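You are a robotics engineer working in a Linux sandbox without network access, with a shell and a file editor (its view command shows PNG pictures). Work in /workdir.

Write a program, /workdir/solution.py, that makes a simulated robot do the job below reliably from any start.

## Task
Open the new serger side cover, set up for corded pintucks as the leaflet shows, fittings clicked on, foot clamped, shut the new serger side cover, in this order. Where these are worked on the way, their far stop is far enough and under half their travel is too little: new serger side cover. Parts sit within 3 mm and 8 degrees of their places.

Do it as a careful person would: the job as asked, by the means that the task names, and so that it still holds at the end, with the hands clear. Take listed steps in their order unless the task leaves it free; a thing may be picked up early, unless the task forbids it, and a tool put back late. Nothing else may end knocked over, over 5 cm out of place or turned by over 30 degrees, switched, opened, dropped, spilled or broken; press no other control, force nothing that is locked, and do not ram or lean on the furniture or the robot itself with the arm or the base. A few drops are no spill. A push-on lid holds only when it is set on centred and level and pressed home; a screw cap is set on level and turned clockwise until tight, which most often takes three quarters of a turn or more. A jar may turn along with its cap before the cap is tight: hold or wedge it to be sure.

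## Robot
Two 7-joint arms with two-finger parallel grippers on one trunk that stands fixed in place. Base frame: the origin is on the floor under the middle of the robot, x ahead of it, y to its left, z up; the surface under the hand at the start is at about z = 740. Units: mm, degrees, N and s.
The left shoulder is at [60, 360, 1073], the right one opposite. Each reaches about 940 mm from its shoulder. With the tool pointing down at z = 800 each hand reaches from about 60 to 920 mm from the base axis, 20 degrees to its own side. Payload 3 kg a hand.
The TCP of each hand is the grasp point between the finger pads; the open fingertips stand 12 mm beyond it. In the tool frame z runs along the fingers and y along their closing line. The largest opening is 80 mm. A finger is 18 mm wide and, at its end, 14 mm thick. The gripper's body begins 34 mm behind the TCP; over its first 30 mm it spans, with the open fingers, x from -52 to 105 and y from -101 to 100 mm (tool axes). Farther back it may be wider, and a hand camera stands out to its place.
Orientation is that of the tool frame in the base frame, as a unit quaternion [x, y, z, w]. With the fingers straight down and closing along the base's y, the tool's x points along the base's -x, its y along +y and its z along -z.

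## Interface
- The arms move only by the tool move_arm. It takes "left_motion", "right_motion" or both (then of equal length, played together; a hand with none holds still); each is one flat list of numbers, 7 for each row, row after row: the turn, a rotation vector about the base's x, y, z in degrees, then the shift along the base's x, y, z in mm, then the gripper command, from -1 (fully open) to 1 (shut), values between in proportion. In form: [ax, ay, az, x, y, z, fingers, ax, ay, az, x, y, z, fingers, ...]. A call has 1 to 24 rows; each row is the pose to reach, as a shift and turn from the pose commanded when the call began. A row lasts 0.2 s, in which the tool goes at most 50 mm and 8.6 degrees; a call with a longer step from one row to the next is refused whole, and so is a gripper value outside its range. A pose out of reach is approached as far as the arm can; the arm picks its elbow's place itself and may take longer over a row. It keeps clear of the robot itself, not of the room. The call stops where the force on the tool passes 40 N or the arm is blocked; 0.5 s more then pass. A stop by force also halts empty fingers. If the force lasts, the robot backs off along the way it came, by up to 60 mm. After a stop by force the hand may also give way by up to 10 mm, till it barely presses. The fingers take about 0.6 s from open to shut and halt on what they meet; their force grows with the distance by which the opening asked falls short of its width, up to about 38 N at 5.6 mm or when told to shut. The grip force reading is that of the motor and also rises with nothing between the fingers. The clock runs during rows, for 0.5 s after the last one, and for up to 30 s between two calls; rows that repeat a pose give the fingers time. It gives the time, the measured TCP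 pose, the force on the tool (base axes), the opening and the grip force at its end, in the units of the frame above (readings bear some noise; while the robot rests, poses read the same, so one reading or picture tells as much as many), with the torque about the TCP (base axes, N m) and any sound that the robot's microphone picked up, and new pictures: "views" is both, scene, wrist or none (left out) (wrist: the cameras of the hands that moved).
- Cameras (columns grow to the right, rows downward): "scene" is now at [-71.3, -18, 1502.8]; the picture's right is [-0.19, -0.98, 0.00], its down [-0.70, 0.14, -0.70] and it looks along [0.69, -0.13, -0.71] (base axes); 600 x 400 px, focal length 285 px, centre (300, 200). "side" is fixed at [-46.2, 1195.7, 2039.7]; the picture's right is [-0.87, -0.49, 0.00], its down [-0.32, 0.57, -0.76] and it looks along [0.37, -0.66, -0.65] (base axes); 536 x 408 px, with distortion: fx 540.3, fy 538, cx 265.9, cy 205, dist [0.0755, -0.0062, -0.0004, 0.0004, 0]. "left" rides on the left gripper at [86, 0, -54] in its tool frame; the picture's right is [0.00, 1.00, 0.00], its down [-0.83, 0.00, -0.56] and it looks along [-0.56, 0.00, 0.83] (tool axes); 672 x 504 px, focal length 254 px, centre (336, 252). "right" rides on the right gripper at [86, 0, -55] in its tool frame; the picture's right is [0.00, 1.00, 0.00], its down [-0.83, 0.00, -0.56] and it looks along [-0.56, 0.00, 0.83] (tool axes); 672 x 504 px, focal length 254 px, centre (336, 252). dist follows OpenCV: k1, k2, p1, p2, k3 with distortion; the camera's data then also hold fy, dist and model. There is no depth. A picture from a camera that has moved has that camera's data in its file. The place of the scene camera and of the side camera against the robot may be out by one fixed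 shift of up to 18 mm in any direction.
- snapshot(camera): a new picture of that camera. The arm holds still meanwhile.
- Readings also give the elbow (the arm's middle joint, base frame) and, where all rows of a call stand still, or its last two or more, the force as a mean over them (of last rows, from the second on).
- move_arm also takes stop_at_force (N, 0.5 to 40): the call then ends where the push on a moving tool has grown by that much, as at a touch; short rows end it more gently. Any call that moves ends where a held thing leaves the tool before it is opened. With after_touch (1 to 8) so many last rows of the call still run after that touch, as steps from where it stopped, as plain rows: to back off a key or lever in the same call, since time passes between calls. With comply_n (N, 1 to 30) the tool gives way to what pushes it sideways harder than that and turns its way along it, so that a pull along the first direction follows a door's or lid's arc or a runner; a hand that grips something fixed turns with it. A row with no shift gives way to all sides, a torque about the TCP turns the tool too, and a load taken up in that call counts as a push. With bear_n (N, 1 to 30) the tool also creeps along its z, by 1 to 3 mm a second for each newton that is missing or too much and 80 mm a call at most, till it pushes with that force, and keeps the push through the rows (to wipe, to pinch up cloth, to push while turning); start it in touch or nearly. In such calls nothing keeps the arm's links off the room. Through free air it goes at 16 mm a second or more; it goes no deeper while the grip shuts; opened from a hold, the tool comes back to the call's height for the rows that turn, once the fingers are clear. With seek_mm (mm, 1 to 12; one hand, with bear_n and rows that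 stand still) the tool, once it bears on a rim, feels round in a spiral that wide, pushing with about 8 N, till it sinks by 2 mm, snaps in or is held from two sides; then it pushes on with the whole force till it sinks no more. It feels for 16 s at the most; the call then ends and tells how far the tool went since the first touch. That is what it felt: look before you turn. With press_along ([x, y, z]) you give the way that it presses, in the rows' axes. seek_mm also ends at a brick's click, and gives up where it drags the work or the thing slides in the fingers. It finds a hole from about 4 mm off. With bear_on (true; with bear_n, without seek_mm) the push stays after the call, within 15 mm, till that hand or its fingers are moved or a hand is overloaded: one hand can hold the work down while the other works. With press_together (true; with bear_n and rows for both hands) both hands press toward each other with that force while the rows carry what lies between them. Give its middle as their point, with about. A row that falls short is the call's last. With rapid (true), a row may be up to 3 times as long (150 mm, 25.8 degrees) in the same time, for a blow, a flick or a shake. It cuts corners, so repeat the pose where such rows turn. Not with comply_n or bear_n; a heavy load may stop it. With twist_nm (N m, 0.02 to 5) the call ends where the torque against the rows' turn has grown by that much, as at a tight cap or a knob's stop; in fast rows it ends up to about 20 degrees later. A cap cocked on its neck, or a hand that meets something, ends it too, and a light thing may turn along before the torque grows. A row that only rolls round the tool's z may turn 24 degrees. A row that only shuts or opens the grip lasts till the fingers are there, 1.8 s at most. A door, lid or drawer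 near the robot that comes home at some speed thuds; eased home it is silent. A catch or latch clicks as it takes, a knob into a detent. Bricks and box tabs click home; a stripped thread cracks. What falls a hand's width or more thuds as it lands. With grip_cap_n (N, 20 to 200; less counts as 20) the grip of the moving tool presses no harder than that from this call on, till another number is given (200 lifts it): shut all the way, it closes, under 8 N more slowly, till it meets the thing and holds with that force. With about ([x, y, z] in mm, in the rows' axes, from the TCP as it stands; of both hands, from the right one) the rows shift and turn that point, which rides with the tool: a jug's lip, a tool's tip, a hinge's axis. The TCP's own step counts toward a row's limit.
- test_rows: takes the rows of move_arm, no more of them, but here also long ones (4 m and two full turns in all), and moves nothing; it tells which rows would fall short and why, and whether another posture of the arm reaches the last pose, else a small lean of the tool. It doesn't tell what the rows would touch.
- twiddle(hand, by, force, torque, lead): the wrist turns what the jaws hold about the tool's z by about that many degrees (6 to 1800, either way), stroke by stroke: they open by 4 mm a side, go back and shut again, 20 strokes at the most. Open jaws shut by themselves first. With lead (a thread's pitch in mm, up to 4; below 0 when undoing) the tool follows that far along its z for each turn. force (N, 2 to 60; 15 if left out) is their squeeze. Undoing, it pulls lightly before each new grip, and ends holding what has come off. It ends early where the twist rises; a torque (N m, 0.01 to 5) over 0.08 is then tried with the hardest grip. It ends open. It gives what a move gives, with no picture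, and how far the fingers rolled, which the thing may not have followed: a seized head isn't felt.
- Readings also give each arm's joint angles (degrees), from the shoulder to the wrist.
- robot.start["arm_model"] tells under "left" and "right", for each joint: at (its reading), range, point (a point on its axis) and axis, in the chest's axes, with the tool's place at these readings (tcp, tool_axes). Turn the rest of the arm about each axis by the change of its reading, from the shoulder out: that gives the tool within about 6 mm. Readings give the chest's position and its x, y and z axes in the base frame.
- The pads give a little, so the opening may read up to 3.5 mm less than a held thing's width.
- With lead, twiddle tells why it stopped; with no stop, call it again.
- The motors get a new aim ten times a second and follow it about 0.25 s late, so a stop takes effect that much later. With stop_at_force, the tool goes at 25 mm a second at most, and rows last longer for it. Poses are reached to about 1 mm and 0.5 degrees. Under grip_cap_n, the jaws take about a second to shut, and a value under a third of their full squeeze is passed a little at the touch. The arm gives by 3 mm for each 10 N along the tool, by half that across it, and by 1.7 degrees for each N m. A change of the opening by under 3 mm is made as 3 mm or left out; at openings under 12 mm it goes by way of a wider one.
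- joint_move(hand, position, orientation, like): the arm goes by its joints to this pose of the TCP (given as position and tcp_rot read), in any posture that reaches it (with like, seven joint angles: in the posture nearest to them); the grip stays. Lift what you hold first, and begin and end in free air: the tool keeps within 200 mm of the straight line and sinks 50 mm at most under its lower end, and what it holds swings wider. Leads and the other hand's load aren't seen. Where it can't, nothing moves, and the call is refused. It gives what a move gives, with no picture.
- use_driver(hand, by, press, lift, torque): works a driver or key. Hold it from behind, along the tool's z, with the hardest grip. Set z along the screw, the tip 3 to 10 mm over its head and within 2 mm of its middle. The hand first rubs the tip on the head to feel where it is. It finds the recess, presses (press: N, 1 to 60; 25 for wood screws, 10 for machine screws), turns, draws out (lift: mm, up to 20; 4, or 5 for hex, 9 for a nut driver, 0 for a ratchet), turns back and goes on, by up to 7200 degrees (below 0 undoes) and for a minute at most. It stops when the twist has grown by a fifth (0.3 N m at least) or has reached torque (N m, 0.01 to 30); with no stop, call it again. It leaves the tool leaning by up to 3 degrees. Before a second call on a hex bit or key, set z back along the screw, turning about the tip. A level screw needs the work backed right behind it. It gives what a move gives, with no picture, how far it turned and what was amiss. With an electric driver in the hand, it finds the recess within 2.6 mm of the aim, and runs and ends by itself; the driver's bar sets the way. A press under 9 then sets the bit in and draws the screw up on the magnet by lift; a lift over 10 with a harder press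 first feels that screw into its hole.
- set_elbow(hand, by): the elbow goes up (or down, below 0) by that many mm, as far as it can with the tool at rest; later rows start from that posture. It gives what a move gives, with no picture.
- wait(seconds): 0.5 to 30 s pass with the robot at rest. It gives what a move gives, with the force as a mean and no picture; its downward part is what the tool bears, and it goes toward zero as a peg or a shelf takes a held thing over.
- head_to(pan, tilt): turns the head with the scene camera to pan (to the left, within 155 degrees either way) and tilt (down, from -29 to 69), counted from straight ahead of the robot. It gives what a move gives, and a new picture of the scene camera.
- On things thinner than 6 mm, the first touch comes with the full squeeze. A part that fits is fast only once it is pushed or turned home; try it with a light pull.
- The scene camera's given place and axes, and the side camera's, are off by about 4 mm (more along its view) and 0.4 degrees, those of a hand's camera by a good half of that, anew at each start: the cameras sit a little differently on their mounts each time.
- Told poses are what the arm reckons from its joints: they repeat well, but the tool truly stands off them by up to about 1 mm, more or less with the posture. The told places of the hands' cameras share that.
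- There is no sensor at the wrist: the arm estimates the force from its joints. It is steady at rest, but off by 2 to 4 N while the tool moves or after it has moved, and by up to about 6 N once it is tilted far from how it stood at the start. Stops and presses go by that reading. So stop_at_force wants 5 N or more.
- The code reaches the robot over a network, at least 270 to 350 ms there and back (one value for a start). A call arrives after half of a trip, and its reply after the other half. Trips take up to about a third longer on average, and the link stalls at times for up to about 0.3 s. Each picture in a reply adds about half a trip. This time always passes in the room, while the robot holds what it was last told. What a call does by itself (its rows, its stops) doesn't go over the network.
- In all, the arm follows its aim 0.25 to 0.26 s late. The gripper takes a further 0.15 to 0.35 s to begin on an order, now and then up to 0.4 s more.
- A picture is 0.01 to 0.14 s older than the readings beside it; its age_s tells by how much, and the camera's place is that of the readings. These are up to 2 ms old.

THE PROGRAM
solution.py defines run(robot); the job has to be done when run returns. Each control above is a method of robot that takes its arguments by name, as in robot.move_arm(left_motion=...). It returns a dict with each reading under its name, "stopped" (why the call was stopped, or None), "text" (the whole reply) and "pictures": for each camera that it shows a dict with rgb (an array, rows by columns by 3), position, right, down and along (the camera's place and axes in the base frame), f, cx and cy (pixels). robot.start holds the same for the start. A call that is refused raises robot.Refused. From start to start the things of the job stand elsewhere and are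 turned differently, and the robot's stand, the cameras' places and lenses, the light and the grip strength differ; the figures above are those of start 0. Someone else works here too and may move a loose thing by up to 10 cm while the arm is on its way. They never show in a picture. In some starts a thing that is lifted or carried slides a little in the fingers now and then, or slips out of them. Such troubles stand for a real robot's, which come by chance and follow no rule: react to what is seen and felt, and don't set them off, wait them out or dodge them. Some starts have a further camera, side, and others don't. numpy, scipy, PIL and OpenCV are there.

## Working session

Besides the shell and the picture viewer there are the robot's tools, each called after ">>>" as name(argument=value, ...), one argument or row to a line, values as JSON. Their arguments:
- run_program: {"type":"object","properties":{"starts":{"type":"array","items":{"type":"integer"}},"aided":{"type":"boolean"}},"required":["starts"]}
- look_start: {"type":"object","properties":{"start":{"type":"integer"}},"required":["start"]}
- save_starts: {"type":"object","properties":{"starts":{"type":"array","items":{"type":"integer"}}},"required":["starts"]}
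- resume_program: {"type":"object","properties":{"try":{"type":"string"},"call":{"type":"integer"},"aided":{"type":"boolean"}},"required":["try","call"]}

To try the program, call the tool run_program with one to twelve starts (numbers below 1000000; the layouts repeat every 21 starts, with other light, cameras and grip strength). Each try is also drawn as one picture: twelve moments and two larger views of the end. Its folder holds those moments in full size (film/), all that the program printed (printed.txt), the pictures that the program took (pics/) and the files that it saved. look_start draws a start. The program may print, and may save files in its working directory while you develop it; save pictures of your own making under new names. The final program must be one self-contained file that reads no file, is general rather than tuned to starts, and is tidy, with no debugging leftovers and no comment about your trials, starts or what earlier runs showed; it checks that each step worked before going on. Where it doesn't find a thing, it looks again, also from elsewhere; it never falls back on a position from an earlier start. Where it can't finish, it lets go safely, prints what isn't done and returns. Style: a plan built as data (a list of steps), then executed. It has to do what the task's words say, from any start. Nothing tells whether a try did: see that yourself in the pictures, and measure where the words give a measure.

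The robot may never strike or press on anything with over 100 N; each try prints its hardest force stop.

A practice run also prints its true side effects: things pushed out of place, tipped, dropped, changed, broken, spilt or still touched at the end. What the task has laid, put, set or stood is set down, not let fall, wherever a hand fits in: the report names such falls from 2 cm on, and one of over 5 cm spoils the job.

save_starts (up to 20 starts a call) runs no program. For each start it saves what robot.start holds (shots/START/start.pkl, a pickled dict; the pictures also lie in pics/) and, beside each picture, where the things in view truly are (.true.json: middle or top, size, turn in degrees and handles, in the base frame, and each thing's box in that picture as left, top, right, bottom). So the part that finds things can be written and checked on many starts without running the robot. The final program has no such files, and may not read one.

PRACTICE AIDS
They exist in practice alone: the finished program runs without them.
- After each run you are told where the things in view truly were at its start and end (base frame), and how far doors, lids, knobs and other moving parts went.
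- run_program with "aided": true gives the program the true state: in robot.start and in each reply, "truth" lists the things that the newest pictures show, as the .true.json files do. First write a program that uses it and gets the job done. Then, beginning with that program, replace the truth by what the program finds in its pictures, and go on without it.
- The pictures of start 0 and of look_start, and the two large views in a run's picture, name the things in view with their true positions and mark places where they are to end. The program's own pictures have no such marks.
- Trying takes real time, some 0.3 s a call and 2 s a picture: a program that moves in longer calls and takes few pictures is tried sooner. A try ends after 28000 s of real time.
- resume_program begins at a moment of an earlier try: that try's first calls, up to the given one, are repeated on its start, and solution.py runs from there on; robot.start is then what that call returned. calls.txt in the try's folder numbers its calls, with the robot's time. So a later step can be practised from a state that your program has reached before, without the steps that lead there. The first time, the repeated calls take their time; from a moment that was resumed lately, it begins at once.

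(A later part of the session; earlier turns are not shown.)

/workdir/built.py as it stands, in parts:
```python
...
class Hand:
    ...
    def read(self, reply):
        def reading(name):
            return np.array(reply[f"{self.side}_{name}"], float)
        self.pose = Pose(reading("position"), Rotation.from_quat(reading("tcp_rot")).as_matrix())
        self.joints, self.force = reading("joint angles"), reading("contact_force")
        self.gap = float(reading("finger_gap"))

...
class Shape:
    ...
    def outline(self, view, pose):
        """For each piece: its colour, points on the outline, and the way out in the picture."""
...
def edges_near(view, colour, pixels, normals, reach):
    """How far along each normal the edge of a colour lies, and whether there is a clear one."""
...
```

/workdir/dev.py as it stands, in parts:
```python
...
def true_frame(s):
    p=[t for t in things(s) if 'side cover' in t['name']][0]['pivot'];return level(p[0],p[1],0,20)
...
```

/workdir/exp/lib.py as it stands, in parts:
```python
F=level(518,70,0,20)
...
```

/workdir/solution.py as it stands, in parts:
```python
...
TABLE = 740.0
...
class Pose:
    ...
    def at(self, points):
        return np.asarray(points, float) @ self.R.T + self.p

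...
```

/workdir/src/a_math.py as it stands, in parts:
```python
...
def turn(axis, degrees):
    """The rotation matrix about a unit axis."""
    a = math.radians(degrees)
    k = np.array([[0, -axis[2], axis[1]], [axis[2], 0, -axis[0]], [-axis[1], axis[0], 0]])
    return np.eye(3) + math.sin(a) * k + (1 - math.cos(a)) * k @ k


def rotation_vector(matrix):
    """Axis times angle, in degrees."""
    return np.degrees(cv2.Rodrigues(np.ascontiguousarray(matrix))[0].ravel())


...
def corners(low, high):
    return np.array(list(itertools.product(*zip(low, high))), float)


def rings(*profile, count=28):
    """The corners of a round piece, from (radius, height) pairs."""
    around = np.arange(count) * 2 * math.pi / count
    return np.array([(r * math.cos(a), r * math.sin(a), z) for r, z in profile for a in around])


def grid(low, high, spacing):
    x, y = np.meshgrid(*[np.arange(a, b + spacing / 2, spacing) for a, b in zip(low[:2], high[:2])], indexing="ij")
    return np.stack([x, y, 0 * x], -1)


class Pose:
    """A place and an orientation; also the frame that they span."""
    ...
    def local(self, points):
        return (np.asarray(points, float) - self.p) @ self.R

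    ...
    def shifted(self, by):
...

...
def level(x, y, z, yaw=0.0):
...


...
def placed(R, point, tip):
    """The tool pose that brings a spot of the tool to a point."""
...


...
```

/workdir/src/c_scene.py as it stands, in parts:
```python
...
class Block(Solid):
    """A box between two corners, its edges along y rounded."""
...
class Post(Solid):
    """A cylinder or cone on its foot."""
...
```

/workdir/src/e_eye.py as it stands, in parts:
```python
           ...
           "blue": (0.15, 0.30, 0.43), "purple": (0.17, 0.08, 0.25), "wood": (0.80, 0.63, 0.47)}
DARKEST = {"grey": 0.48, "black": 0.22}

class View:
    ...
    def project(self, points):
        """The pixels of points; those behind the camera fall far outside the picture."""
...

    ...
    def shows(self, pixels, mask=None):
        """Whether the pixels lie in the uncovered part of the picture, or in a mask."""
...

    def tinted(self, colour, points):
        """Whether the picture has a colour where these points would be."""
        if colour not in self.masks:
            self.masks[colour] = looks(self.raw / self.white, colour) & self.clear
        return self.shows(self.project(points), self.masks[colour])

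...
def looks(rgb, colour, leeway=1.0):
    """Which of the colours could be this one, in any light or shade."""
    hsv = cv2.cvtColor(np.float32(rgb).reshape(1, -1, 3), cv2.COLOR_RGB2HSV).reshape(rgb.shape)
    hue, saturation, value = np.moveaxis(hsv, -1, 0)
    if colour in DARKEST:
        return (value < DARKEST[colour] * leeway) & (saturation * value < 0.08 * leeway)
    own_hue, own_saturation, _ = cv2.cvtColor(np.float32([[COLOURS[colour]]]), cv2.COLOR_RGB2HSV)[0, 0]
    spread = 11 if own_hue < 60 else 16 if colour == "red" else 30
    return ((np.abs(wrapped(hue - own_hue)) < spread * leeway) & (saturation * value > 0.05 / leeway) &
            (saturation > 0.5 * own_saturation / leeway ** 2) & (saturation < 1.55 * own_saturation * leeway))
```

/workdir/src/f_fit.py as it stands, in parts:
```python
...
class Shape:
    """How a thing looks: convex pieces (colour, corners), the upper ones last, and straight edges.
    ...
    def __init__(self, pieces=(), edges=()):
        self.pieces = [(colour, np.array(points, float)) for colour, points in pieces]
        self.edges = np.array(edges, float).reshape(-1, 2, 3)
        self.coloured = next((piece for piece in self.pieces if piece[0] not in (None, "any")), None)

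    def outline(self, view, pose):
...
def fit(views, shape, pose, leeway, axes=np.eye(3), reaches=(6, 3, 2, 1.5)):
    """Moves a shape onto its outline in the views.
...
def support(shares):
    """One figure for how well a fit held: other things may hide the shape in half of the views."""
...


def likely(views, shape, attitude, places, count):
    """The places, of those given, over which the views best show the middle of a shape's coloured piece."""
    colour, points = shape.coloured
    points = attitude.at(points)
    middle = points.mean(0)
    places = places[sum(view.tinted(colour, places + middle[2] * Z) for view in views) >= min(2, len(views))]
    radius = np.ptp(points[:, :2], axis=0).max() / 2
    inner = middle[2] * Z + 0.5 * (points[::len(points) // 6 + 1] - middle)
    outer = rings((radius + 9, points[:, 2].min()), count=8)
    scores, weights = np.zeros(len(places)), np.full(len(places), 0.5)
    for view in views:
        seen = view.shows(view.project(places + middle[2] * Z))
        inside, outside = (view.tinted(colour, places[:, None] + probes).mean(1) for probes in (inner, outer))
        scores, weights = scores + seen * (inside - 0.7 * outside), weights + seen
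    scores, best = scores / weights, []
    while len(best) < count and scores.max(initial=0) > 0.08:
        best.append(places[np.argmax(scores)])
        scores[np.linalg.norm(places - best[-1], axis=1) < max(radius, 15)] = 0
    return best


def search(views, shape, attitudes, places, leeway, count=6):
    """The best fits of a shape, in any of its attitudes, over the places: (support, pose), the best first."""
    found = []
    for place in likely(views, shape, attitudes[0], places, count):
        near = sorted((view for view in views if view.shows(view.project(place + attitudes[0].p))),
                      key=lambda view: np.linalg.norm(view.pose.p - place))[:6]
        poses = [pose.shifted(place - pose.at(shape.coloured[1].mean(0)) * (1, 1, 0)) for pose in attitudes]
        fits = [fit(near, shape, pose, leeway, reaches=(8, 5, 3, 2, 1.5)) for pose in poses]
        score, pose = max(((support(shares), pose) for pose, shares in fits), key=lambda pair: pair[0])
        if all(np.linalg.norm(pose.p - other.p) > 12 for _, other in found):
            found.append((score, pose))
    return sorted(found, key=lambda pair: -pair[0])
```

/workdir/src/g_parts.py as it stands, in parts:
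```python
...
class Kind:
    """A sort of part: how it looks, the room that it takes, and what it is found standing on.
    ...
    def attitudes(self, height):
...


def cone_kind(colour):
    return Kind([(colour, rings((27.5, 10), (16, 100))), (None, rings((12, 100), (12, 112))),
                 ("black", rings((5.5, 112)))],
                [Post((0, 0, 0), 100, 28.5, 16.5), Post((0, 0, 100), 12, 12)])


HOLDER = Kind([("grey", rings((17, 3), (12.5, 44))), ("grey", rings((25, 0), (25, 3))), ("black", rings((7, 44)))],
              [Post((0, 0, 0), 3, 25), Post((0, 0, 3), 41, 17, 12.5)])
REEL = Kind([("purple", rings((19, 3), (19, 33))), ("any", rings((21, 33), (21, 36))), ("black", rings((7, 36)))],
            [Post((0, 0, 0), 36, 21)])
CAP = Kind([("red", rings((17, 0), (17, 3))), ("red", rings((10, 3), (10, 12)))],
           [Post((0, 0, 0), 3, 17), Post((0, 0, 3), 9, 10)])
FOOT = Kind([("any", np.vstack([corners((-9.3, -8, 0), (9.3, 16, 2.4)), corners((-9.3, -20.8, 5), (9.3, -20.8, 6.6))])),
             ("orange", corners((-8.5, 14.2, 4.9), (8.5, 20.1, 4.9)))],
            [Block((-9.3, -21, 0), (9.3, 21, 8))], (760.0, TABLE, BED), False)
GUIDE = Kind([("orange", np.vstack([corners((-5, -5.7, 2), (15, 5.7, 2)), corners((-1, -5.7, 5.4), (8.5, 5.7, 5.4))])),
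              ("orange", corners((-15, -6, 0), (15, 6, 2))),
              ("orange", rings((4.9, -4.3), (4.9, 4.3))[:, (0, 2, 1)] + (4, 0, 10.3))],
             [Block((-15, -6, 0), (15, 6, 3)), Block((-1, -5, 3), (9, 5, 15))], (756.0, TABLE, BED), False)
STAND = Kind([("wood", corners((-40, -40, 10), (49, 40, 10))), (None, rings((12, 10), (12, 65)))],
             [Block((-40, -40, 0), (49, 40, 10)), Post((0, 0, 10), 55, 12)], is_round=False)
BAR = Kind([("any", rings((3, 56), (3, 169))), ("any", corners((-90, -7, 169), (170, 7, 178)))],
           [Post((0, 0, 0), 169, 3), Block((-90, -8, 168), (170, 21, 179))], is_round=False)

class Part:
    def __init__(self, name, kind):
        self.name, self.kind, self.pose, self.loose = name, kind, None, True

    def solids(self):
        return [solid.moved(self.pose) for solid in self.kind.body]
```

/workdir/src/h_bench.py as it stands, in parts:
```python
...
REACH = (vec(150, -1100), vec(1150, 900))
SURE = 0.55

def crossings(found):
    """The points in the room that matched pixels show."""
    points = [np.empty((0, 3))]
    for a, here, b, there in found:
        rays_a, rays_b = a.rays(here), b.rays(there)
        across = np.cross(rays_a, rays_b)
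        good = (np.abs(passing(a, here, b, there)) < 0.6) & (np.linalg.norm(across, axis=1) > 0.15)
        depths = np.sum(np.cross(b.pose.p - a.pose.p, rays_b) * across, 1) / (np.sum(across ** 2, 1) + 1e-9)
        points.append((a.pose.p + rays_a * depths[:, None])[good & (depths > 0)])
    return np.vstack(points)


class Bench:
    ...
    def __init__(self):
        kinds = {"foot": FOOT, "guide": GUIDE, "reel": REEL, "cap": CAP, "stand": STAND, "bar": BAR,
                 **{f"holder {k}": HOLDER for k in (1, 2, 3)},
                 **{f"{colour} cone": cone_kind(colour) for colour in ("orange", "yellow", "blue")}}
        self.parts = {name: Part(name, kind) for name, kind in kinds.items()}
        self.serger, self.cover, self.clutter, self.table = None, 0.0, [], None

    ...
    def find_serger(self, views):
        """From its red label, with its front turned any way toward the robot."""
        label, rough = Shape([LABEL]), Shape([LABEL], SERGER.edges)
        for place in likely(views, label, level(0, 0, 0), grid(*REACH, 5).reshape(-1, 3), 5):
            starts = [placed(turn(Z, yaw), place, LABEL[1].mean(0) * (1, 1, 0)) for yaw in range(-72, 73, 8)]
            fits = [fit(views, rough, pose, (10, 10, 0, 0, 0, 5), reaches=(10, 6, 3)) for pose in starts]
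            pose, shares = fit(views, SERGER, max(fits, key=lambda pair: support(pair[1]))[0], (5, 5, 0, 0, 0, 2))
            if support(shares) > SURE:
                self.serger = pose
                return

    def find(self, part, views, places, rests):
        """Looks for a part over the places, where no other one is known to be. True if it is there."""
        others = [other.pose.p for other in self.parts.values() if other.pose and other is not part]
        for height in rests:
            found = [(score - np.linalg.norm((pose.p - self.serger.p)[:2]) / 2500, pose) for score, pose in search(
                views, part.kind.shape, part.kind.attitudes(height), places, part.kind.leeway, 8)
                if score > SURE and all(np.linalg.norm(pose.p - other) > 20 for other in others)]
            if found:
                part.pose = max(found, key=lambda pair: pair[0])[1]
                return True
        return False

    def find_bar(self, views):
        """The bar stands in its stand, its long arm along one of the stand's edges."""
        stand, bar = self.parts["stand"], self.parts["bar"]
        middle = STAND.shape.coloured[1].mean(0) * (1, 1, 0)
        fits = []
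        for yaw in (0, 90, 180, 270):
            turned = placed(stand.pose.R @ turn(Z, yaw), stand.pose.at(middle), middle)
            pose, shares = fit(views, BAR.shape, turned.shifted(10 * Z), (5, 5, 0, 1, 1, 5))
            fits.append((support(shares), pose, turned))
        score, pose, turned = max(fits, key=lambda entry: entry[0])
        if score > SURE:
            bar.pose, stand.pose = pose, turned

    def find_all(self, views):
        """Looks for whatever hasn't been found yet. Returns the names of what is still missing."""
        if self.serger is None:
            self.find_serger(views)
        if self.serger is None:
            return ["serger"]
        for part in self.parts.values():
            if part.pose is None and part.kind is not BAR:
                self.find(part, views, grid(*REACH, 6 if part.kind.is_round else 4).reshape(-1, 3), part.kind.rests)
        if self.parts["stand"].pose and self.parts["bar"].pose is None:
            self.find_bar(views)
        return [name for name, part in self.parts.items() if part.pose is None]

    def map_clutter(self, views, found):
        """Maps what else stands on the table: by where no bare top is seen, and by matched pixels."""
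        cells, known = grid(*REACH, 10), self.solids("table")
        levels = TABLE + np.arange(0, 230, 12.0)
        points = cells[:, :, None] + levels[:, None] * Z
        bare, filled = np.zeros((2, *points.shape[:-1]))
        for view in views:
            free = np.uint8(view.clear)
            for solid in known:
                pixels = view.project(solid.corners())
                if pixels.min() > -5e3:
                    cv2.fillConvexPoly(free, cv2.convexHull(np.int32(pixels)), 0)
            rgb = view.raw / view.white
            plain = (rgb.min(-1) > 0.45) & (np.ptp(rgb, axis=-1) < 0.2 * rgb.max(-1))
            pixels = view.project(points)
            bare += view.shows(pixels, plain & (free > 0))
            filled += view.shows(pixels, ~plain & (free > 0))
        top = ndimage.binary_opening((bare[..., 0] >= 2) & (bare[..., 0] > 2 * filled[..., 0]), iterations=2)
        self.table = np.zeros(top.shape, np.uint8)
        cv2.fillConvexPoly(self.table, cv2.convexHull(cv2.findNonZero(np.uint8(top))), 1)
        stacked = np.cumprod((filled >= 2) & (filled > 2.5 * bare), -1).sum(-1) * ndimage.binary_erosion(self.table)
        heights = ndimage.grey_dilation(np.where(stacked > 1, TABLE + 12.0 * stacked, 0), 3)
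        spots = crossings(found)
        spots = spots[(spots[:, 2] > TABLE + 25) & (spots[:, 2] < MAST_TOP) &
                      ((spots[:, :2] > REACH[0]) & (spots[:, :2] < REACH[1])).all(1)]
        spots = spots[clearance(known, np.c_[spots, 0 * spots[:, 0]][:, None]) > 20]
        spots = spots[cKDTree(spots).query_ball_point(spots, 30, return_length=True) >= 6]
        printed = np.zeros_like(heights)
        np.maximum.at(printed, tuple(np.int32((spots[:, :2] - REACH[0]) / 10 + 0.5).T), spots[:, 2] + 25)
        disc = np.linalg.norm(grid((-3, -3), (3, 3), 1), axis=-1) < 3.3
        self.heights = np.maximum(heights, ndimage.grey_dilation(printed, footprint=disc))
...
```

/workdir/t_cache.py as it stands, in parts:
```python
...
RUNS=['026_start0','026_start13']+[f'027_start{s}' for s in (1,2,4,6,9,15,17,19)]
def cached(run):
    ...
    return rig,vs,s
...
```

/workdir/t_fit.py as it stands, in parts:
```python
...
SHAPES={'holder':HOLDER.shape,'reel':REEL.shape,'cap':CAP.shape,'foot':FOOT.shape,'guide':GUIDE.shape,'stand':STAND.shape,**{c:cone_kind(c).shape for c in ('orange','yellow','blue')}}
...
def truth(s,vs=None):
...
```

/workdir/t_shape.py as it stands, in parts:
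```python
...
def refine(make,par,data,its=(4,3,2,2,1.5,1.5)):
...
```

View /workdir/v/a.png

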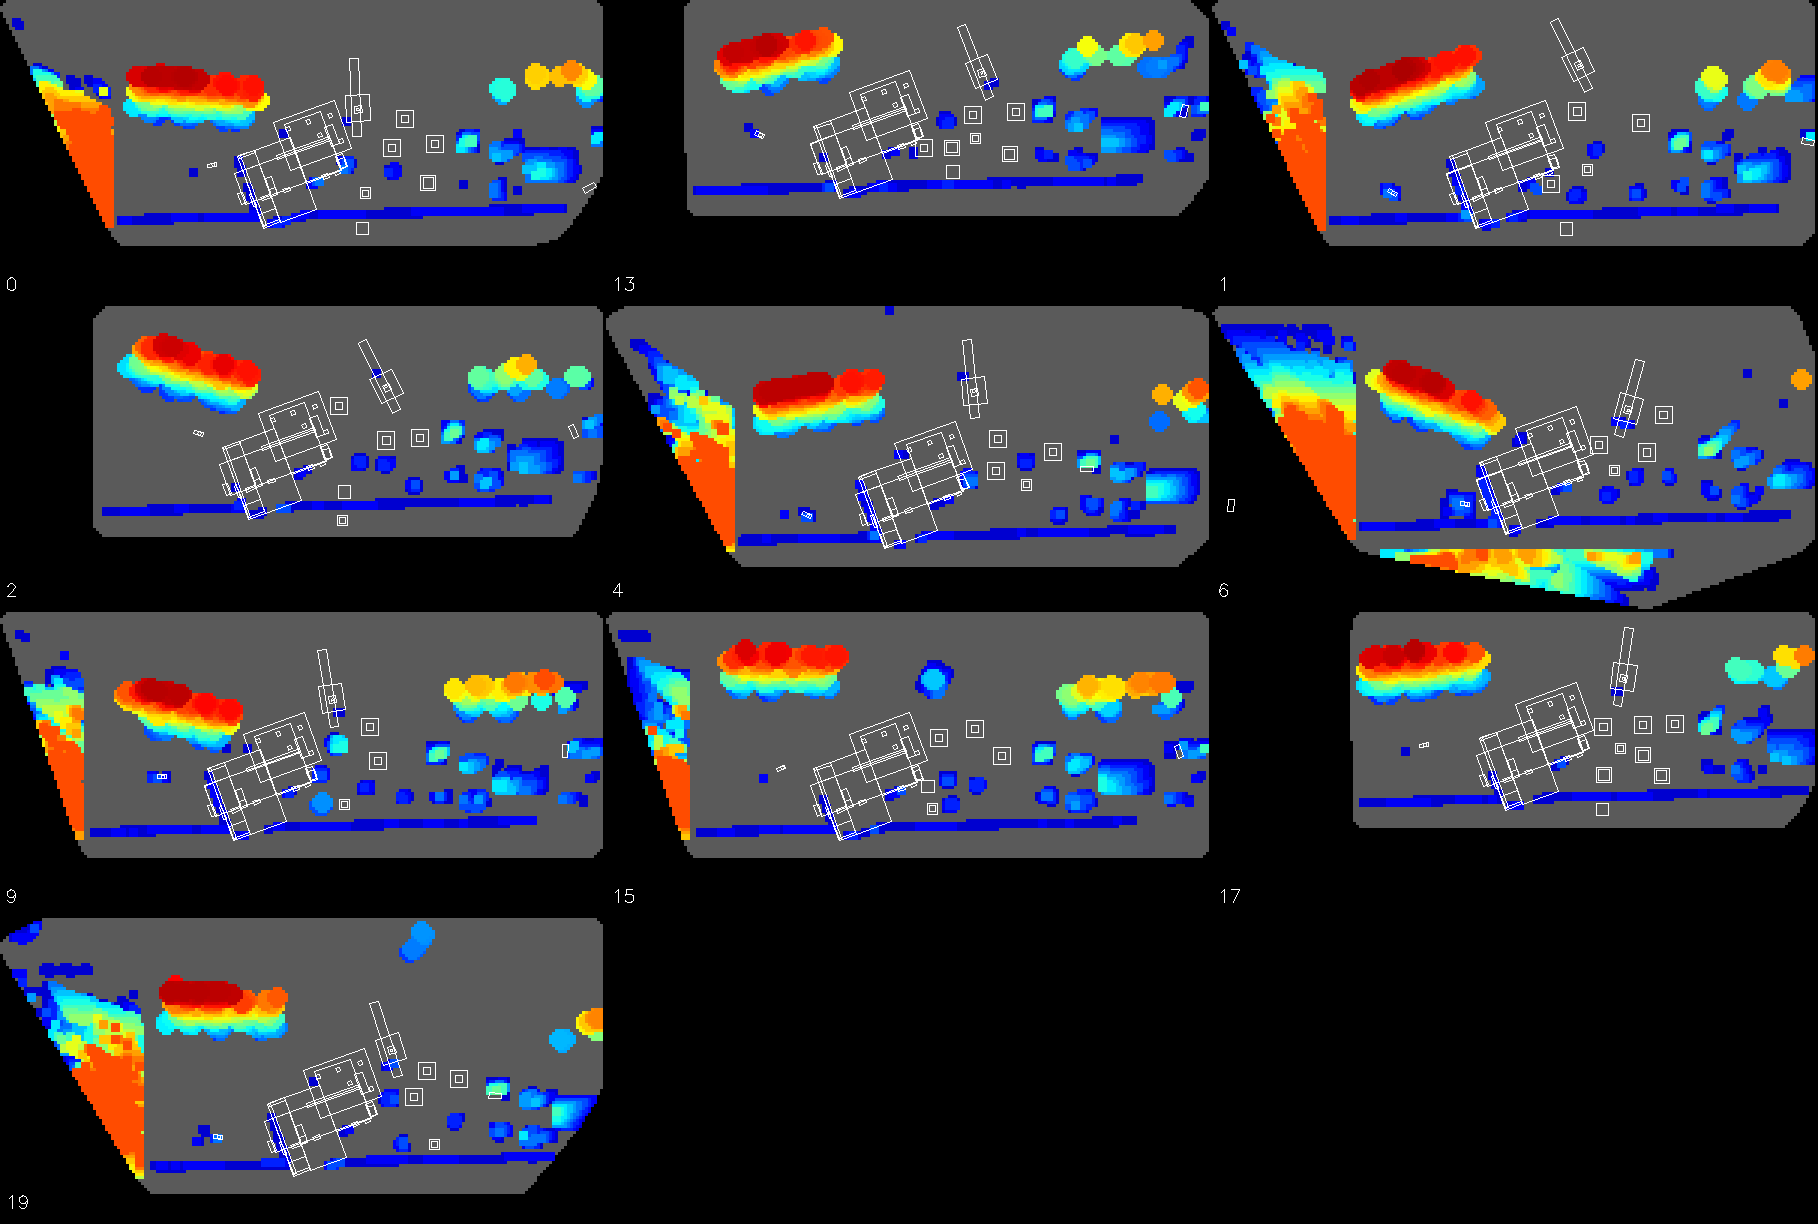

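```bash
cd /workdir && python - <<'E'
s=open('/workdir/src/f_fit.py').read()
i=s.index('def likely(');j=s.index('def search(')
s=s[:i]+'''def likely(views, shape, attitude, places, count):
    """Those of the places where the views best show a shape's colours, and others round them."""
    scores = np.zeros(len(places))
    for colour, points in shape.tints.items():
        points = attitude.at(points) - attitude.at(shape.middle) * (1, 1, 0)
        middle, radius = points.mean(0), np.ptp(points[:, :2], axis=0).max() / 2
        inner = middle + 0.6 * (points[::len(points) // 6 + 1] - middle)
        outer = rings((1.2 * radius + 4, points[:, 2].min()), count=6) + middle * (1, 1, 0)
        total, weights = np.zeros(len(places)), np.full(len(places), 0.5)
        for view in views:
            seen = np.flatnonzero(view.shows(view.project(places + middle)))
            inside, outside = (view.tinted(colour, places[seen, None] + probes).mean(1) for probes in (inner, outer))
            total[seen] += inside - outside
            weights[seen] += 1
        scores += total / weights / len(shape.tints)
    best = []
    while len(best) < count and scores.max(initial=0) > 0.04:
        best.append(places[np.argmax(scores)])
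        scores[np.linalg.norm(places - best[-1], axis=1) < 22] = 0
    return best


'''+s[j:]
s=s.replace("pose.at(shape.coloured[1].mean(0))","pose.at(shape.middle)")
s=s.replace('''        self.coloured = next((piece for piece in self.pieces if piece[0] not in (None, "any")), None)
''','''        self.tints = {colour: np.vstack([points for own, points in self.pieces if own == colour])
                      for colour, _ in self.pieces if colour not in (None, "any")}
        self.middle = np.vstack([*self.tints.values()] or [Z]).mean(0) * (1, 1, 0)
''').replace("place - pose.at(shape.middle) * (1, 1, 0)","place - pose.at(shape.middle) * (1, 1, 0)")
open('/workdir/src/f_fit.py','w').write(s)
s=open('/workdir/src/e_eye.py').read()
s=s.replace("looks(self.raw / self.white, colour) & self.clear","looks(self.raw / self.white, colour, 1.15) & self.clear")
open('/workdir/src/e_eye.py','w').write(s)
s=open('/workdir/src/h_bench.py').read()
s=s.replace("LABEL[1].mean(0) * (1, 1, 0))","label.middle)").replace("STAND.shape.coloured[1].mean(0) * (1, 1, 0)","STAND.shape.middle")
s=s.replace('''            if part.pose is None and part.kind is not BAR:
                self.find(part, views, grid(*REACH, 6 if part.kind.is_round else 4).reshape(-1, 3), part.kind.rests)
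''','''            if part.pose is None and part.kind not in (BAR, FOOT):
                self.find(part, views, grid(*REACH, 5).reshape(-1, 3), part.kind.rests)
        foot, guide = self.parts["foot"], self.parts["guide"]
        if guide.pose and foot.pose is None:
            self.find(foot, views, around(guide.pose.p, 100, 2.5), FOOT.rests)
''')
s=s.replace('''def crossings(''','''def around(centre, radius, spacing):
    places = grid(centre[:2] - radius, centre[:2] + radius, spacing).reshape(-1, 3)
    return places[np.linalg.norm((places - centre)[:, :2], axis=1) <= radius]


def crossings(''')
i=s.index('        top = ndimage');j=s.index('        spots = crossings')
s=s[:i]+'''        self.table = ndimage.binary_opening((bare[..., 0] >= 2) & (bare[..., 0] > 2 * filled[..., 0]), iterations=2)
        hidden = bare[..., 0] + filled[..., 0] < 2
        top = ndimage.binary_fill_holes(ndimage.binary_closing(self.table | hidden, iterations=4))
        stacked = np.cumprod((filled >= 2) & (filled > 2.5 * bare), -1).sum(-1) * ndimage.binary_erosion(top)
        heights = ndimage.grey_dilation(np.where(stacked > 3, TABLE + 12.0 * stacked, 0), 3)
'''+s[j:]
open('/workdir/src/h_bench.py','w').write(s)
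s=open('/workdir/src/g_parts.py').read()
s=s.replace('corners((-40, -40, 10), (49, 40, 10))','corners((-45, -40, 0), (45, 40, 10))').replace("Block((-40, -40, 0), (49, 40, 10))","Block((-45, -40, 0), (45, 40, 10))")
s=s.replace('[("grey", rings((17, 3), (12.5, 44))), ("grey", rings((25, 0), (25, 3))),','[("grey", rings((25, 0), (25, 3))), ("grey", rings((17, 3), (12.5, 44))),')
open('/workdir/src/g_parts.py','w').write(s)
E
cat > t_stand.py <<'E'
from t_shape import *
ds=[];db=[];dc=[];dr=[]
for run in RUNS:
    rig,vs,s=cached(run);T=dict(truth(s,vs));p=T['stand']
    q,sh=fit(vs,STAND.shape,Pose(p.at((4.5,0,0)),p.R),STAND.leeway)
    st=Shape([BAR.shape.pieces[0],(None,BAR.shape.pieces[1][1])]);b,sb=fit(vs,st,q.shifted(10*Z),(5,5,0,0,0,0),reaches=(5,3,2,2))
    b2,sb2=fit(vs,BAR.shape,b,(5,5,0,1,1,5),reaches=(5,3,2,2))
    print(s,np.round(p.local(q.p),1),round(support(sh),2),'stem',np.round(q.local(b.p),1),round(support(sb),2),'bar',np.round(q.local(b2.p),1),np.round(rotation_vector(q.R.T@b2.R),1),round(support(sb2),2))
    ds+=[(v,q) for v in vs[5:]];db+=[(v,b) for v in vs[5:]]
    for c in ('orange','yellow','blue'):
        if c=='blue': dc+=[(v,fit(vs,cone_kind(c).shape,T[c],HOLDER.leeway)[0]) for v in vs[5:]]
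refine(lambda p:Shape([("wood", corners((-p[0], -p[1], p[2]), (p[0], p[1], p[3]))), (None, rings((12, 10), (12, 65)))]),(45,40,0.1,10),ds)
refine(lambda p:Shape([("any", rings((p[0], 56), (p[0], 169))), ("any", corners((p[1], p[2], p[3]), (p[4], p[5], p[6])))]),(3,-90,-7,169,170,7,178),db)
refine(lambda p:Shape([('blue', rings((p[0], p[1]), (p[2], p[3]))), (None, rings((12, 100), (12, 112))),("black", rings((p[4], p[5])))]),(27.5,10,16,100,5.5,112),dc)
E
python t_stand.py
```

```text
0 [5.2 0.9 0. ] 0.56 stem [-2.   1.7 10. ] 0.71 bar [-2.1  2.8 10. ] [ 1.1 -0.1 -0.9] 0.67
13 [3.4 1.1 0. ] 0.61 stem [-3.5  0.7 10. ] 0.94 bar [-4.6  1.3 10. ] [ 0.5  0.8 -0.1] 0.89
1 [3.1 1.6 0. ] 0.57 stem [-3.7  0.2 10. ] 0.88 bar [-4.5  0.4 10. ] [0.1 0.5 0.1] 0.73
2 [-0.1  0.6  0. ] 0.51 stem [ 1.   0.5 10. ] 0.89 bar [-0.   0.6 10. ] [0.  0.6 0.4] 0.87
4 [ 3.6 -2.3  0. ] 0.53 stem [-2.7  0.4 10. ] 0.89 bar [-3.7  0.4 10. ] [-0.   0.6 -0.3] 0.76
6 [3.4 1.5 0. ] 0.49 stem [-5.  -1.1 10. ] 0.85 bar [-5.2 -1.9 10. ] [-0.6  0.2  0. ] 0.77
9 [5.  0.1 0. ] 0.58 stem [-4.9 -0.6 10. ] 0.87 bar [-5.3 -0.5 10. ] [ 0.   0.2 -0.3] 0.77
15 [4.6 2.2 0. ] 0.5 stem [-3.9 -1.1 10. ] 0.93 bar [-5.2 -1.8 10. ] [-0.4  0.7  0.5] 0.85
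17 [4.5 0.4 0. ] 0.49 stem [-4.8 -0.4 10. ] 0.89 bar [-3.5 -0.3 10. ] [-0.1 -0.3 -0.2] 0.77
19 [ 4.2 -0.   0. ] 0.64 stem [-3.8  0.3 10. ] 0.8 bar [-4.8  0.7 10. ] [0.3 0.4 0.1] 0.78
[45.8 39.6  2.2  9.8] 0.57
[  3.  -87.5  -7.4 177.9 168.9   7.1 176.6] 0.82
[ 26.1   8.8  17.2 105.2   4.8 113.7] 0.69
```

```bash
cd /workdir && python - <<'E'
s=open('/workdir/src/g_parts.py').read()
s=s.replace('''[("wood", corners((-45, -40, 0), (45, 40, 10))), (None, rings((12, 10), (12, 65)))],
             [Block((-45, -40, 0), (45, 40, 10))''','''[("wood", corners((-36, -35, 10), (45, 35, 10))), ("any", corners((-41, -40, 0), (50, 40, 10))),
              (None, rings((12, 10), (12, 65)))],
             [Block((-41, -40, 0), (50, 40, 10))''')
s=s.replace('corners((-90, -7, 169), (170, 7, 178))','corners((-88, -7, 170), (170, 7, 177))')
s=s.replace('''rings((27.5, 10), (16, 100))), (None, rings((12, 100), (12, 112))),
                 ("black", rings((5.5, 112)))]''','''rings((26.3, 8), (17, 103))), (None, rings((12, 103), (12, 112))),
                 ("black", rings((5, 112)))]''').replace("Post((0, 0, 0), 100, 28.5, 16.5), Post((0, 0, 100), 12, 12)","Post((0, 0, 0), 103, 27.5, 17), Post((0, 0, 103), 9, 12)")
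open('/workdir/src/g_parts.py','w').write(s)
E
python t_bench.py
```

```text
0 ['stand', 'bar'] [ 0.2 -0.2] 19.95 foo 0.5/-0 79, gui 0.3/-1 90, ree 0.6 83, cap 1.5 71, hol 0.7 88, hol 0.6 94, hol 1.2 77, ora 1.3 72, yel 1.1 79, blu 1.7 85 17s 2s
13 ['bar'] [-0.   0.6] 20.04 foo 0.7/-0 77, gui 0.5/0 83, ree 0.6 76, cap 0.7 83, sta 754.7/111 50, hol 0.6 87, hol 0.9 78, hol 0.7 88, ora 0.8 72, yel 0.5 78, blu 1.1 69 16s 2sTraceback (most recent call last):
  File "/workdir/t_bench.py", line 13, in <module>
    b.map_clutter(vs,matches(vs))
    ~~~~~~~~~~~~~^^^^^^^^^^^^^^^^
  File "/workdir/built.py", line 993, in map_clutter
    cells, known = grid(*REACH, 10), self.solids("table")
                                     ~~~~~~~~~~~^^^^^^^^^
  File "/workdir/built.py", line 929, in solids
    solids = [solid.moved(self.serger) for name, solid in SERGER_BODY.items() if name not in without]
              ~~~~~~~~~~~^^^^^^^^^^^^^
  File "/workdir/built.py", line 253, in moved
    Solid.__init__(other, pose @ self.frame, self.half)
                          ~~~~~^~~~~~~~~~~~
TypeError: unsupported operand type(s) for @: 'NoneType' and 'Pose'
```

View /workdir/v/a.png

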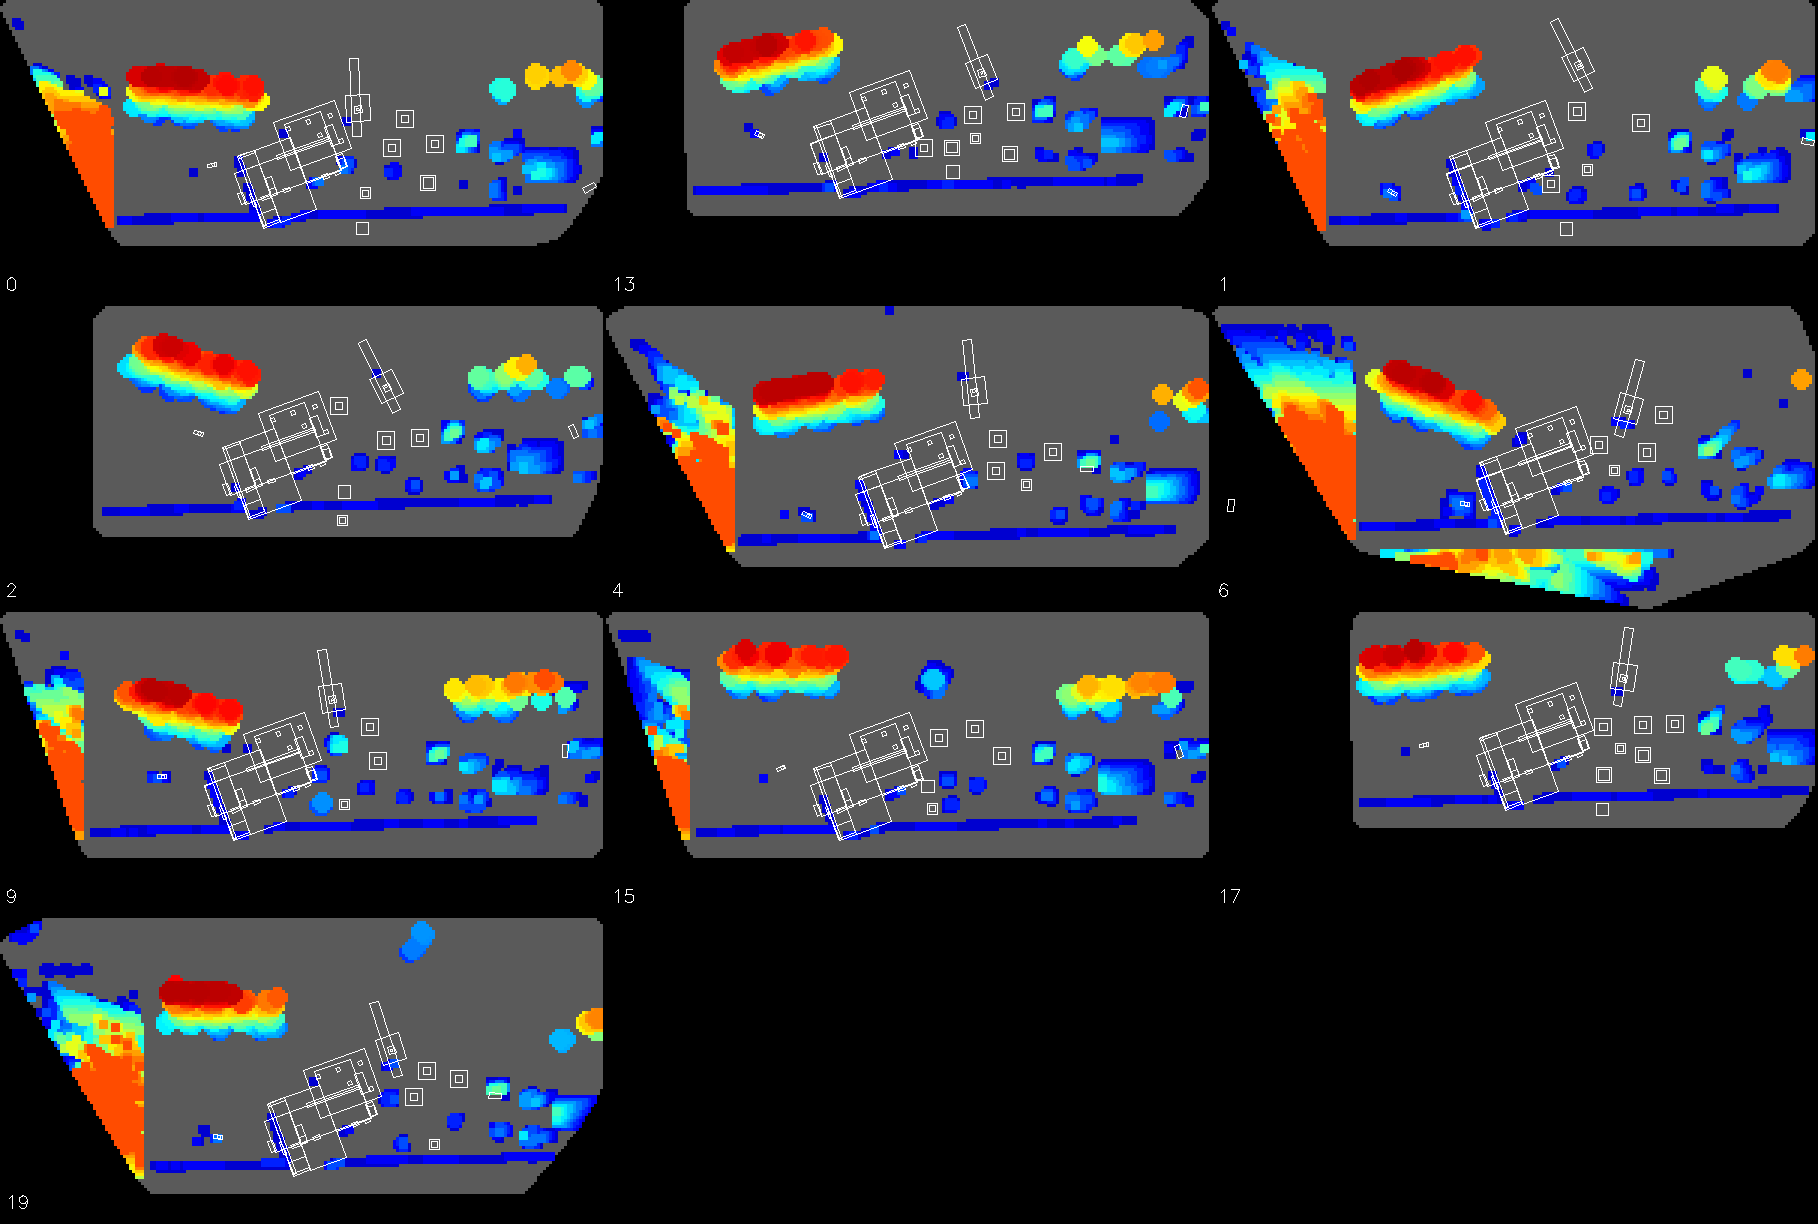

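```bash
cd /workdir && cat > t_dbg.py <<'E'
from t_fit import *
for run in RUNS:
    rig,vs,s=cached(run);F=true_frame(s);T=dict(truth(s,vs))
    P=grid(*REACH,5).reshape(-1,3)
    a=[int(np.linalg.norm((p-F.at(LABEL[1].mean(0)))[:2])) for p in likely(vs,Shape([LABEL]),level(0,0,0),P,8)]
    b=[int(np.linalg.norm((p-T['stand'].p)[:2])) for p in likely(vs,STAND.shape,level(0,0,740),P,10)]
    print(s,a,b,round(support(fit(vs,STAND.shape,T['stand'],STAND.leeway)[1]),2))
E
python t_dbg.py
```

```text
0 [1119, 1081, 2, 990, 872, 945, 1025, 1009] [382, 817, 583, 450, 465, 526, 784, 556, 566, 24] 0.69
13 [2, 1111, 22, 1090, 1221, 948, 868, 1136] [242, 683, 652, 440, 761, 532, 598, 366, 701, 681] 0.73
1 [857, 946, 1006, 1035, 1054, 1100, 973, 1033] [422, 620, 565, 805, 16, 632, 714, 532, 531, 757] 0.72
2 [1069, 934, 992, 1010, 1111, 1018, 875, 5] [275, 477, 382, 672, 630, 19, 711, 733, 746, 709] 0.75
4 [839, 826, 1024, 1065, 1055, 1125, 1095, 7] [464, 580, 671, 612, 21, 23, 682, 563, 761, 649] 0.76
6 [827, 968, 1009, 1061, 1038, 1066, 1102, 1092] [293, 516, 518, 441, 15, 479, 471, 417, 597, 581] 0.67
9 [1110, 987, 969, 1022, 1140, 1165, 1144, 901] [404, 803, 508, 846, 598, 393, 880, 874, 21, 571] 0.73
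15 [1105, 1128, 799, 772, 5, 1130, 1155, 886] [444, 548, 826, 644, 19, 738, 707, 860, 15, 910] 0.77
17 [808, 982, 1026, 857, 832, 2, 952, 1088] [332, 425, 473, 21, 23, 490, 522, 314, 345, 460] 0.73
19 [899, 1150, 1160, 5, 1044, 1069, 1024, 1103] [379, 513, 489, 17, 550, 461, 566, 395, 1285, 542] 0.74
```

```bash
cd /workdir && python - <<'E'
s=open('/workdir/src/e_eye.py').read()
s=s.replace("looks(self.raw / self.white, colour, 1.15) & self.clear","looks(self.raw / self.white, colour) & self.clear").replace('11 if own_hue < 60 else 16 if colour == "red" else 30','12 if own_hue < 60 or colour == "red" else 30').replace('"grey": 0.48, "black": 0.22','"grey": 0.54, "black": 0.25')
open('/workdir/src/e_eye.py','w').write(s)
s=open('/workdir/src/f_fit.py').read()
s=s.replace("np.full(len(places), 0.5)","np.full(len(places), 0.25 * len(views))").replace("    scores = np.zeros(len(places))\n    for colour","    scores, size = np.zeros(len(places)), 22.0\n    for colour").replace("        scores += total / weights / len(shape.tints)\n","        scores, size = scores + total / weights / len(shape.tints), max(size, radius)\n").replace("axis=1) < 22] = 0","axis=1) < size] = 0")
open('/workdir/src/f_fit.py','w').write(s)
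s=open('/workdir/src/g_parts.py').read()
i=s.index('STAND = Kind');j=s.index('class Part')
s=s[:i]+'''BAR = Kind([("any", rings((3, 56), (3, 170))), ("any", corners((-88, -7, 170), (170, 7, 177)))],
           [Post((0, 0, 0), 169, 3), Block((-89, -8, 168), (171, 21, 179))], is_round=False)
STAND = Kind([("wood", corners((-36, -35, 10), (45, 35, 10))), ("any", corners((-41, -40, 0), (50, 40, 10))),
              (None, rings((12, 10), (12, 65)))],
             [Block((-41, -40, 0), (50, 40, 10)), Post((0, 0, 10), 55, 12)], is_round=False)


'''+s[j:]
open('/workdir/src/g_parts.py','w').write(s)
s=open('/workdir/src/h_bench.py').read()
i=s.index('    def find(self');j=s.index('    def map_clutter')
s=s[:i]+'''    def find(self, part, views, places):
        """Looks for a part over the places, where no other one is known to be. True if it is there."""
        kind = part.kind
        if kind is BAR:
            return self.find_bar(views, places)
        others = [other.pose.p for other in self.parts.values() if other.pose and other is not part]
        for height in kind.rests:
            for score, pose in search(views, kind.shape, kind.attitudes(height), places, kind.leeway):
                if score > SURE and all(np.linalg.norm(pose.p - other) > 20 for other in others):
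                    part.pose = pose
                    return True
        return False

    def find_bar(self, views, places):
        """The bar is in the wooden stand that it rises from, its long arm along one of the stand's edges."""
        fits = []
        for _, stand in search(views, STAND.shape, STAND.attitudes(TABLE)[:6], places, STAND.leeway, 10):
            for yaw in (0, 90, 180, 270):
                turned = placed(stand.R @ turn(Z, yaw), stand.at(STAND.shape.middle), STAND.shape.middle)
                pose, shares = fit(views, BAR.shape, turned.shifted(10 * Z), (5, 5, 0, 1, 1, 5), reaches=(8, 5, 3, 2))
                fits.append((support(shares), pose))
        score, pose = max(fits, key=lambda pair: pair[0], default=(0, None))
        if score > SURE:
            self.parts["bar"].pose, self.parts["stand"].pose = pose, level(*pose.p[:2], TABLE, pose.yaw)
        return score > SURE

    def find_all(self, views):
        """Looks for whatever hasn't been found yet. Returns the names of what is still missing."""
        if self.serger is None:
            self.find_serger(views)
        if self.serger is None:
            return ["serger"]
        guide = self.parts["guide"]
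        for part in self.parts.values():
            areas = [(self.serger.at((0, -200, 0)), radius, 5) for radius in (560, 800)]
            if part.kind is FOOT:
                areas = [(guide.pose.p, radius, 2.5) for radius in (80, 180) if guide.pose]
            if part.pose is None and part.kind is not STAND:
                any(self.find(part, views, around(*area)) for area in areas)
        return [name for name, part in self.parts.items() if part.pose is None]

'''+s[j:]
s=s.replace('"foot": FOOT, "guide": GUIDE, "reel": REEL, "cap": CAP, "stand": STAND, "bar": BAR,','"guide": GUIDE, "foot": FOOT, "reel": REEL, "cap": CAP, "bar": BAR, "stand": STAND,').replace("grid(*REACH, 5).reshape(-1, 3), 5)","grid(*REACH, 5).reshape(-1, 3), 8)")
open('/workdir/src/h_bench.py','w').write(s)
E
python t_dbg.py; python t_bench.py
```

```text
0 [2, 1113, 945, 960, 872, 23, 28, 315] [382, 817, 24, 779, 20, 500, 551, 534, 803, 411] 0.69
13 [5, 1117, 27, 471, 899, 653, 22, 154] [242, 652, 366, 760, 429, 16, 538, 681, 598, 704] 0.73
1 [16, 857, 951, 1047, 341, 7, 831, 961] [418, 16, 620, 27, 542, 805, 683, 737, 710, 457] 0.72
2 [2, 23, 870, 1111, 1078, 398, 169, 248] [271, 14, 672, 716, 477, 405, 635, 300, 577, 554] 0.75
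4 [839, 826, 7, 916, 938, 990, 1101, 394] [461, 21, 23, 587, 485, 435, 652, 734, 531, 614] 0.76
6 [827, 12, 964, 1003, 332, 1027, 12, 801] [302, 15, 428, 29, 504, 193, 315, 457, 259, 339] 0.67
9 [2, 1019, 901, 20, 1114, 1143, 1125, 523] [399, 808, 22, 515, 852, 520, 23, 582, 760, 877] 0.73
15 [886, 1106, 2, 1124, 1100, 1155, 1138, 433] [440, 546, 644, 831, 16, 874, 738, 708, 772, 30] 0.77
17 [2, 808, 955, 978, 1000, 23, 839, 63] [321, 23, 21, 425, 157, 347, 516, 312, 204, 465] 0.73
19 [5, 363, 457, 819, 794, 902, 23, 28] [379, 20, 513, 461, 566, 25, 1285, 560, 432, 1329] 0.74
0 [] [ 0.2 -0.2] 19.95 gui 0.3/-1 92, foo 0.5/-0 81, ree 0.6 83, cap 1.4 69, bar 8.9/1 69, sta 8.9/1 22, hol 0.6 92, hol 0.7 88, hol 1.2 77, ora 1.3 73, yel 1.2 77, blu 1.7 84 14s 2s
13 [] [-0.   0.6] 20.04 gui 0.4/-1 80, foo 0.8/-0 80, ree 0.6 76, cap 0.7 77, bar 3.4/0 88, sta 3.4/0 71, hol 0.7 88, hol 0.6 87, hol 0.9 79, ora 0.8 75, yel 0.5 75, blu 1.2 71 16s 2s
1 [] [-0.8  0.7] 20.07 gui 1.2/0 91, foo 0.5/0 84, ree 1.2 77, cap 0.8 60, bar 1.5/0 79, sta 1.5/0 73, hol 1.3 93, hol 1.4 89, hol 0.8 80, ora 0.6 61, yel 0.6 78, blu 1.0 63 14s 2s
2 ['foot'] [0.1 0.5] 20.04 gui 1.0/-1 82, ree 1.0 79, cap 0.5 65, bar 1.5/-0 82, sta 1.5/-0 79, hol 0.3 93, hol 0.2 91, hol 0.4 85, ora 0.6 83, yel 0.6 82, blu 1.5 64 21s 2s
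4 [] [ 0.3 -1.2] 19.9 gui 1.1/-1 87, foo 1.0/-1 86, ree 1.4 71, cap 2.4 70, bar 2.9/-1 79, sta 2.9/-1 80, hol 1.3 93, hol 1.6 87, hol 1.8 70, ora 2.5 83, yel 1.7 78, blu 1.3 80 15s 2s
6 [] [-1.   0.3] 20.01 gui 1.5/0 87, foo 1.6/0 87, ree 1.3 75, cap 1.5 72, bar 1.1/1 75, sta 1.1/1 55, hol 0.9 81, hol 1.7 89, hol 1.8 82, ora 1.6 77, yel 0.9 75, blu 0.4 64 15s 2s
9 [] [-0.4 -0.1] 19.97 gui 1.6/-1 83, foo 1.4/-1 82, ree 0.3 74, cap 0.6 68, bar 0.8/-0 79, sta 0.8/-0 70, hol 0.3 84, hol 0.8 84, hol 0.3 83, ora 1.4 72, yel 0.5 78, blu 1.1 57 15s 2s
15 [] [0.1 0.9] 19.97 gui 1.1/-0 88, foo 1.0/0 87, ree 0.7 78, cap 1.1 73, bar 0.1/0 80, sta 0.1/0 78, hol 0.5 89, hol 1.2 87, hol 0.8 87, ora 0.3 77, yel 0.8 84, blu 1.2 66 16s 2s
17 [] [ 0.3 -0.2] 19.91 gui 1.6/-4 84, foo 1.2/0 68, ree 1.0 75, cap 1.8 67, bar 1.6/0 73, sta 1.6/0 64, hol 1.4 83, hol 1.1 77, hol 1.0 80, ora 0.8 81, yel 1.0 73, blu 1.6 64 15s 2s
19 [] [ 0.3 -0.4] 20.03 gui 1.0/-3 81, foo 0.2/-0 87, ree 1.2 74, cap 0.7 69, bar 0.4/-0 77, sta 0.4/-0 68, hol 1.3 92, hol 1.2 88, hol 0.4 90, ora 0.9 82, yel 1.9 78, blu 1.4 75 14s 2s
```

```bash
cd /workdir && cat > t_dbg.py <<'E'
from t_fit import *
import built
for run in RUNS[:6]:
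    rig,vs,s=cached(run);T=dict(truth(s,vs));line=[]
    for k in ('cap','blue','orange','reel'):
        q,_=fit(vs,SHAPES[k],T[k],HOLDER.leeway);st=[]
        for v in vs[5:]:
            for c,sp,n in list(SHAPES[k].outline(v,q))[:1]:
                px=v.project(q.at(sp));m=v.shows(px+2*n)&v.shows(px-2*n)
                if not m.any(): continue
                off,cl=edges_near(v,c,px[m],n[m],1.5)
                keep=built.looks;built.looks=lambda r,c,l=1:np.ones(r.shape[:-1],bool);off2,cl2=edges_near(v,c,px[m],n[m],1.5);built.looks=keep
                st+=list(zip(cl2,cl,cl&(abs(off)<1.2),np.where(cl,off,np.nan)))
        st=np.array(st,float);line.append(f"{k} {np.round(st[:,:3].mean(0),2)} off {np.nanmedian(st[:,3]):.2f}")
    print(s,' | '.join(line))
E
python t_dbg.py
```

```text
0 cap [0.71 0.71 0.71] off -0.27 | blue [0.91 0.89 0.89] off 0.06 | orange [0.79 0.76 0.76] off 0.10 | reel [0.68 0.48 0.47] off 0.07
13 cap [0.74 0.74 0.74] off -0.17 | blue [0.71 0.65 0.65] off 0.11 | orange [0.77 0.75 0.75] off 0.22 | reel [0.46 0.19 0.18] off -0.18
1 cap [0.55 0.55 0.55] off -0.28 | blue [0.71 0.69 0.68] off 0.02 | orange [0.73 0.69 0.69] off -0.08 | reel [0.56 0.35 0.35] off -0.15
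2 cap [0.64 0.64 0.64] off -0.28 | blue [0.76 0.7  0.7 ] off -0.04 | orange [0.89 0.86 0.86] off 0.02 | reel [0.66 0.39 0.39] off -0.35
4 cap [0.59 0.59 0.59] off -0.25 | blue [0.87 0.81 0.81] off -0.03 | orange [0.88 0.85 0.85] off -0.03 | reel [0.58 0.4  0.4 ] off -0.03
6 cap [0.63 0.63 0.63] off -0.11 | blue [0.68 0.64 0.63] off 0.19 | orange [0.77 0.75 0.75] off 0.07 | reel [0.54 0.38 0.38] off -0.20
```

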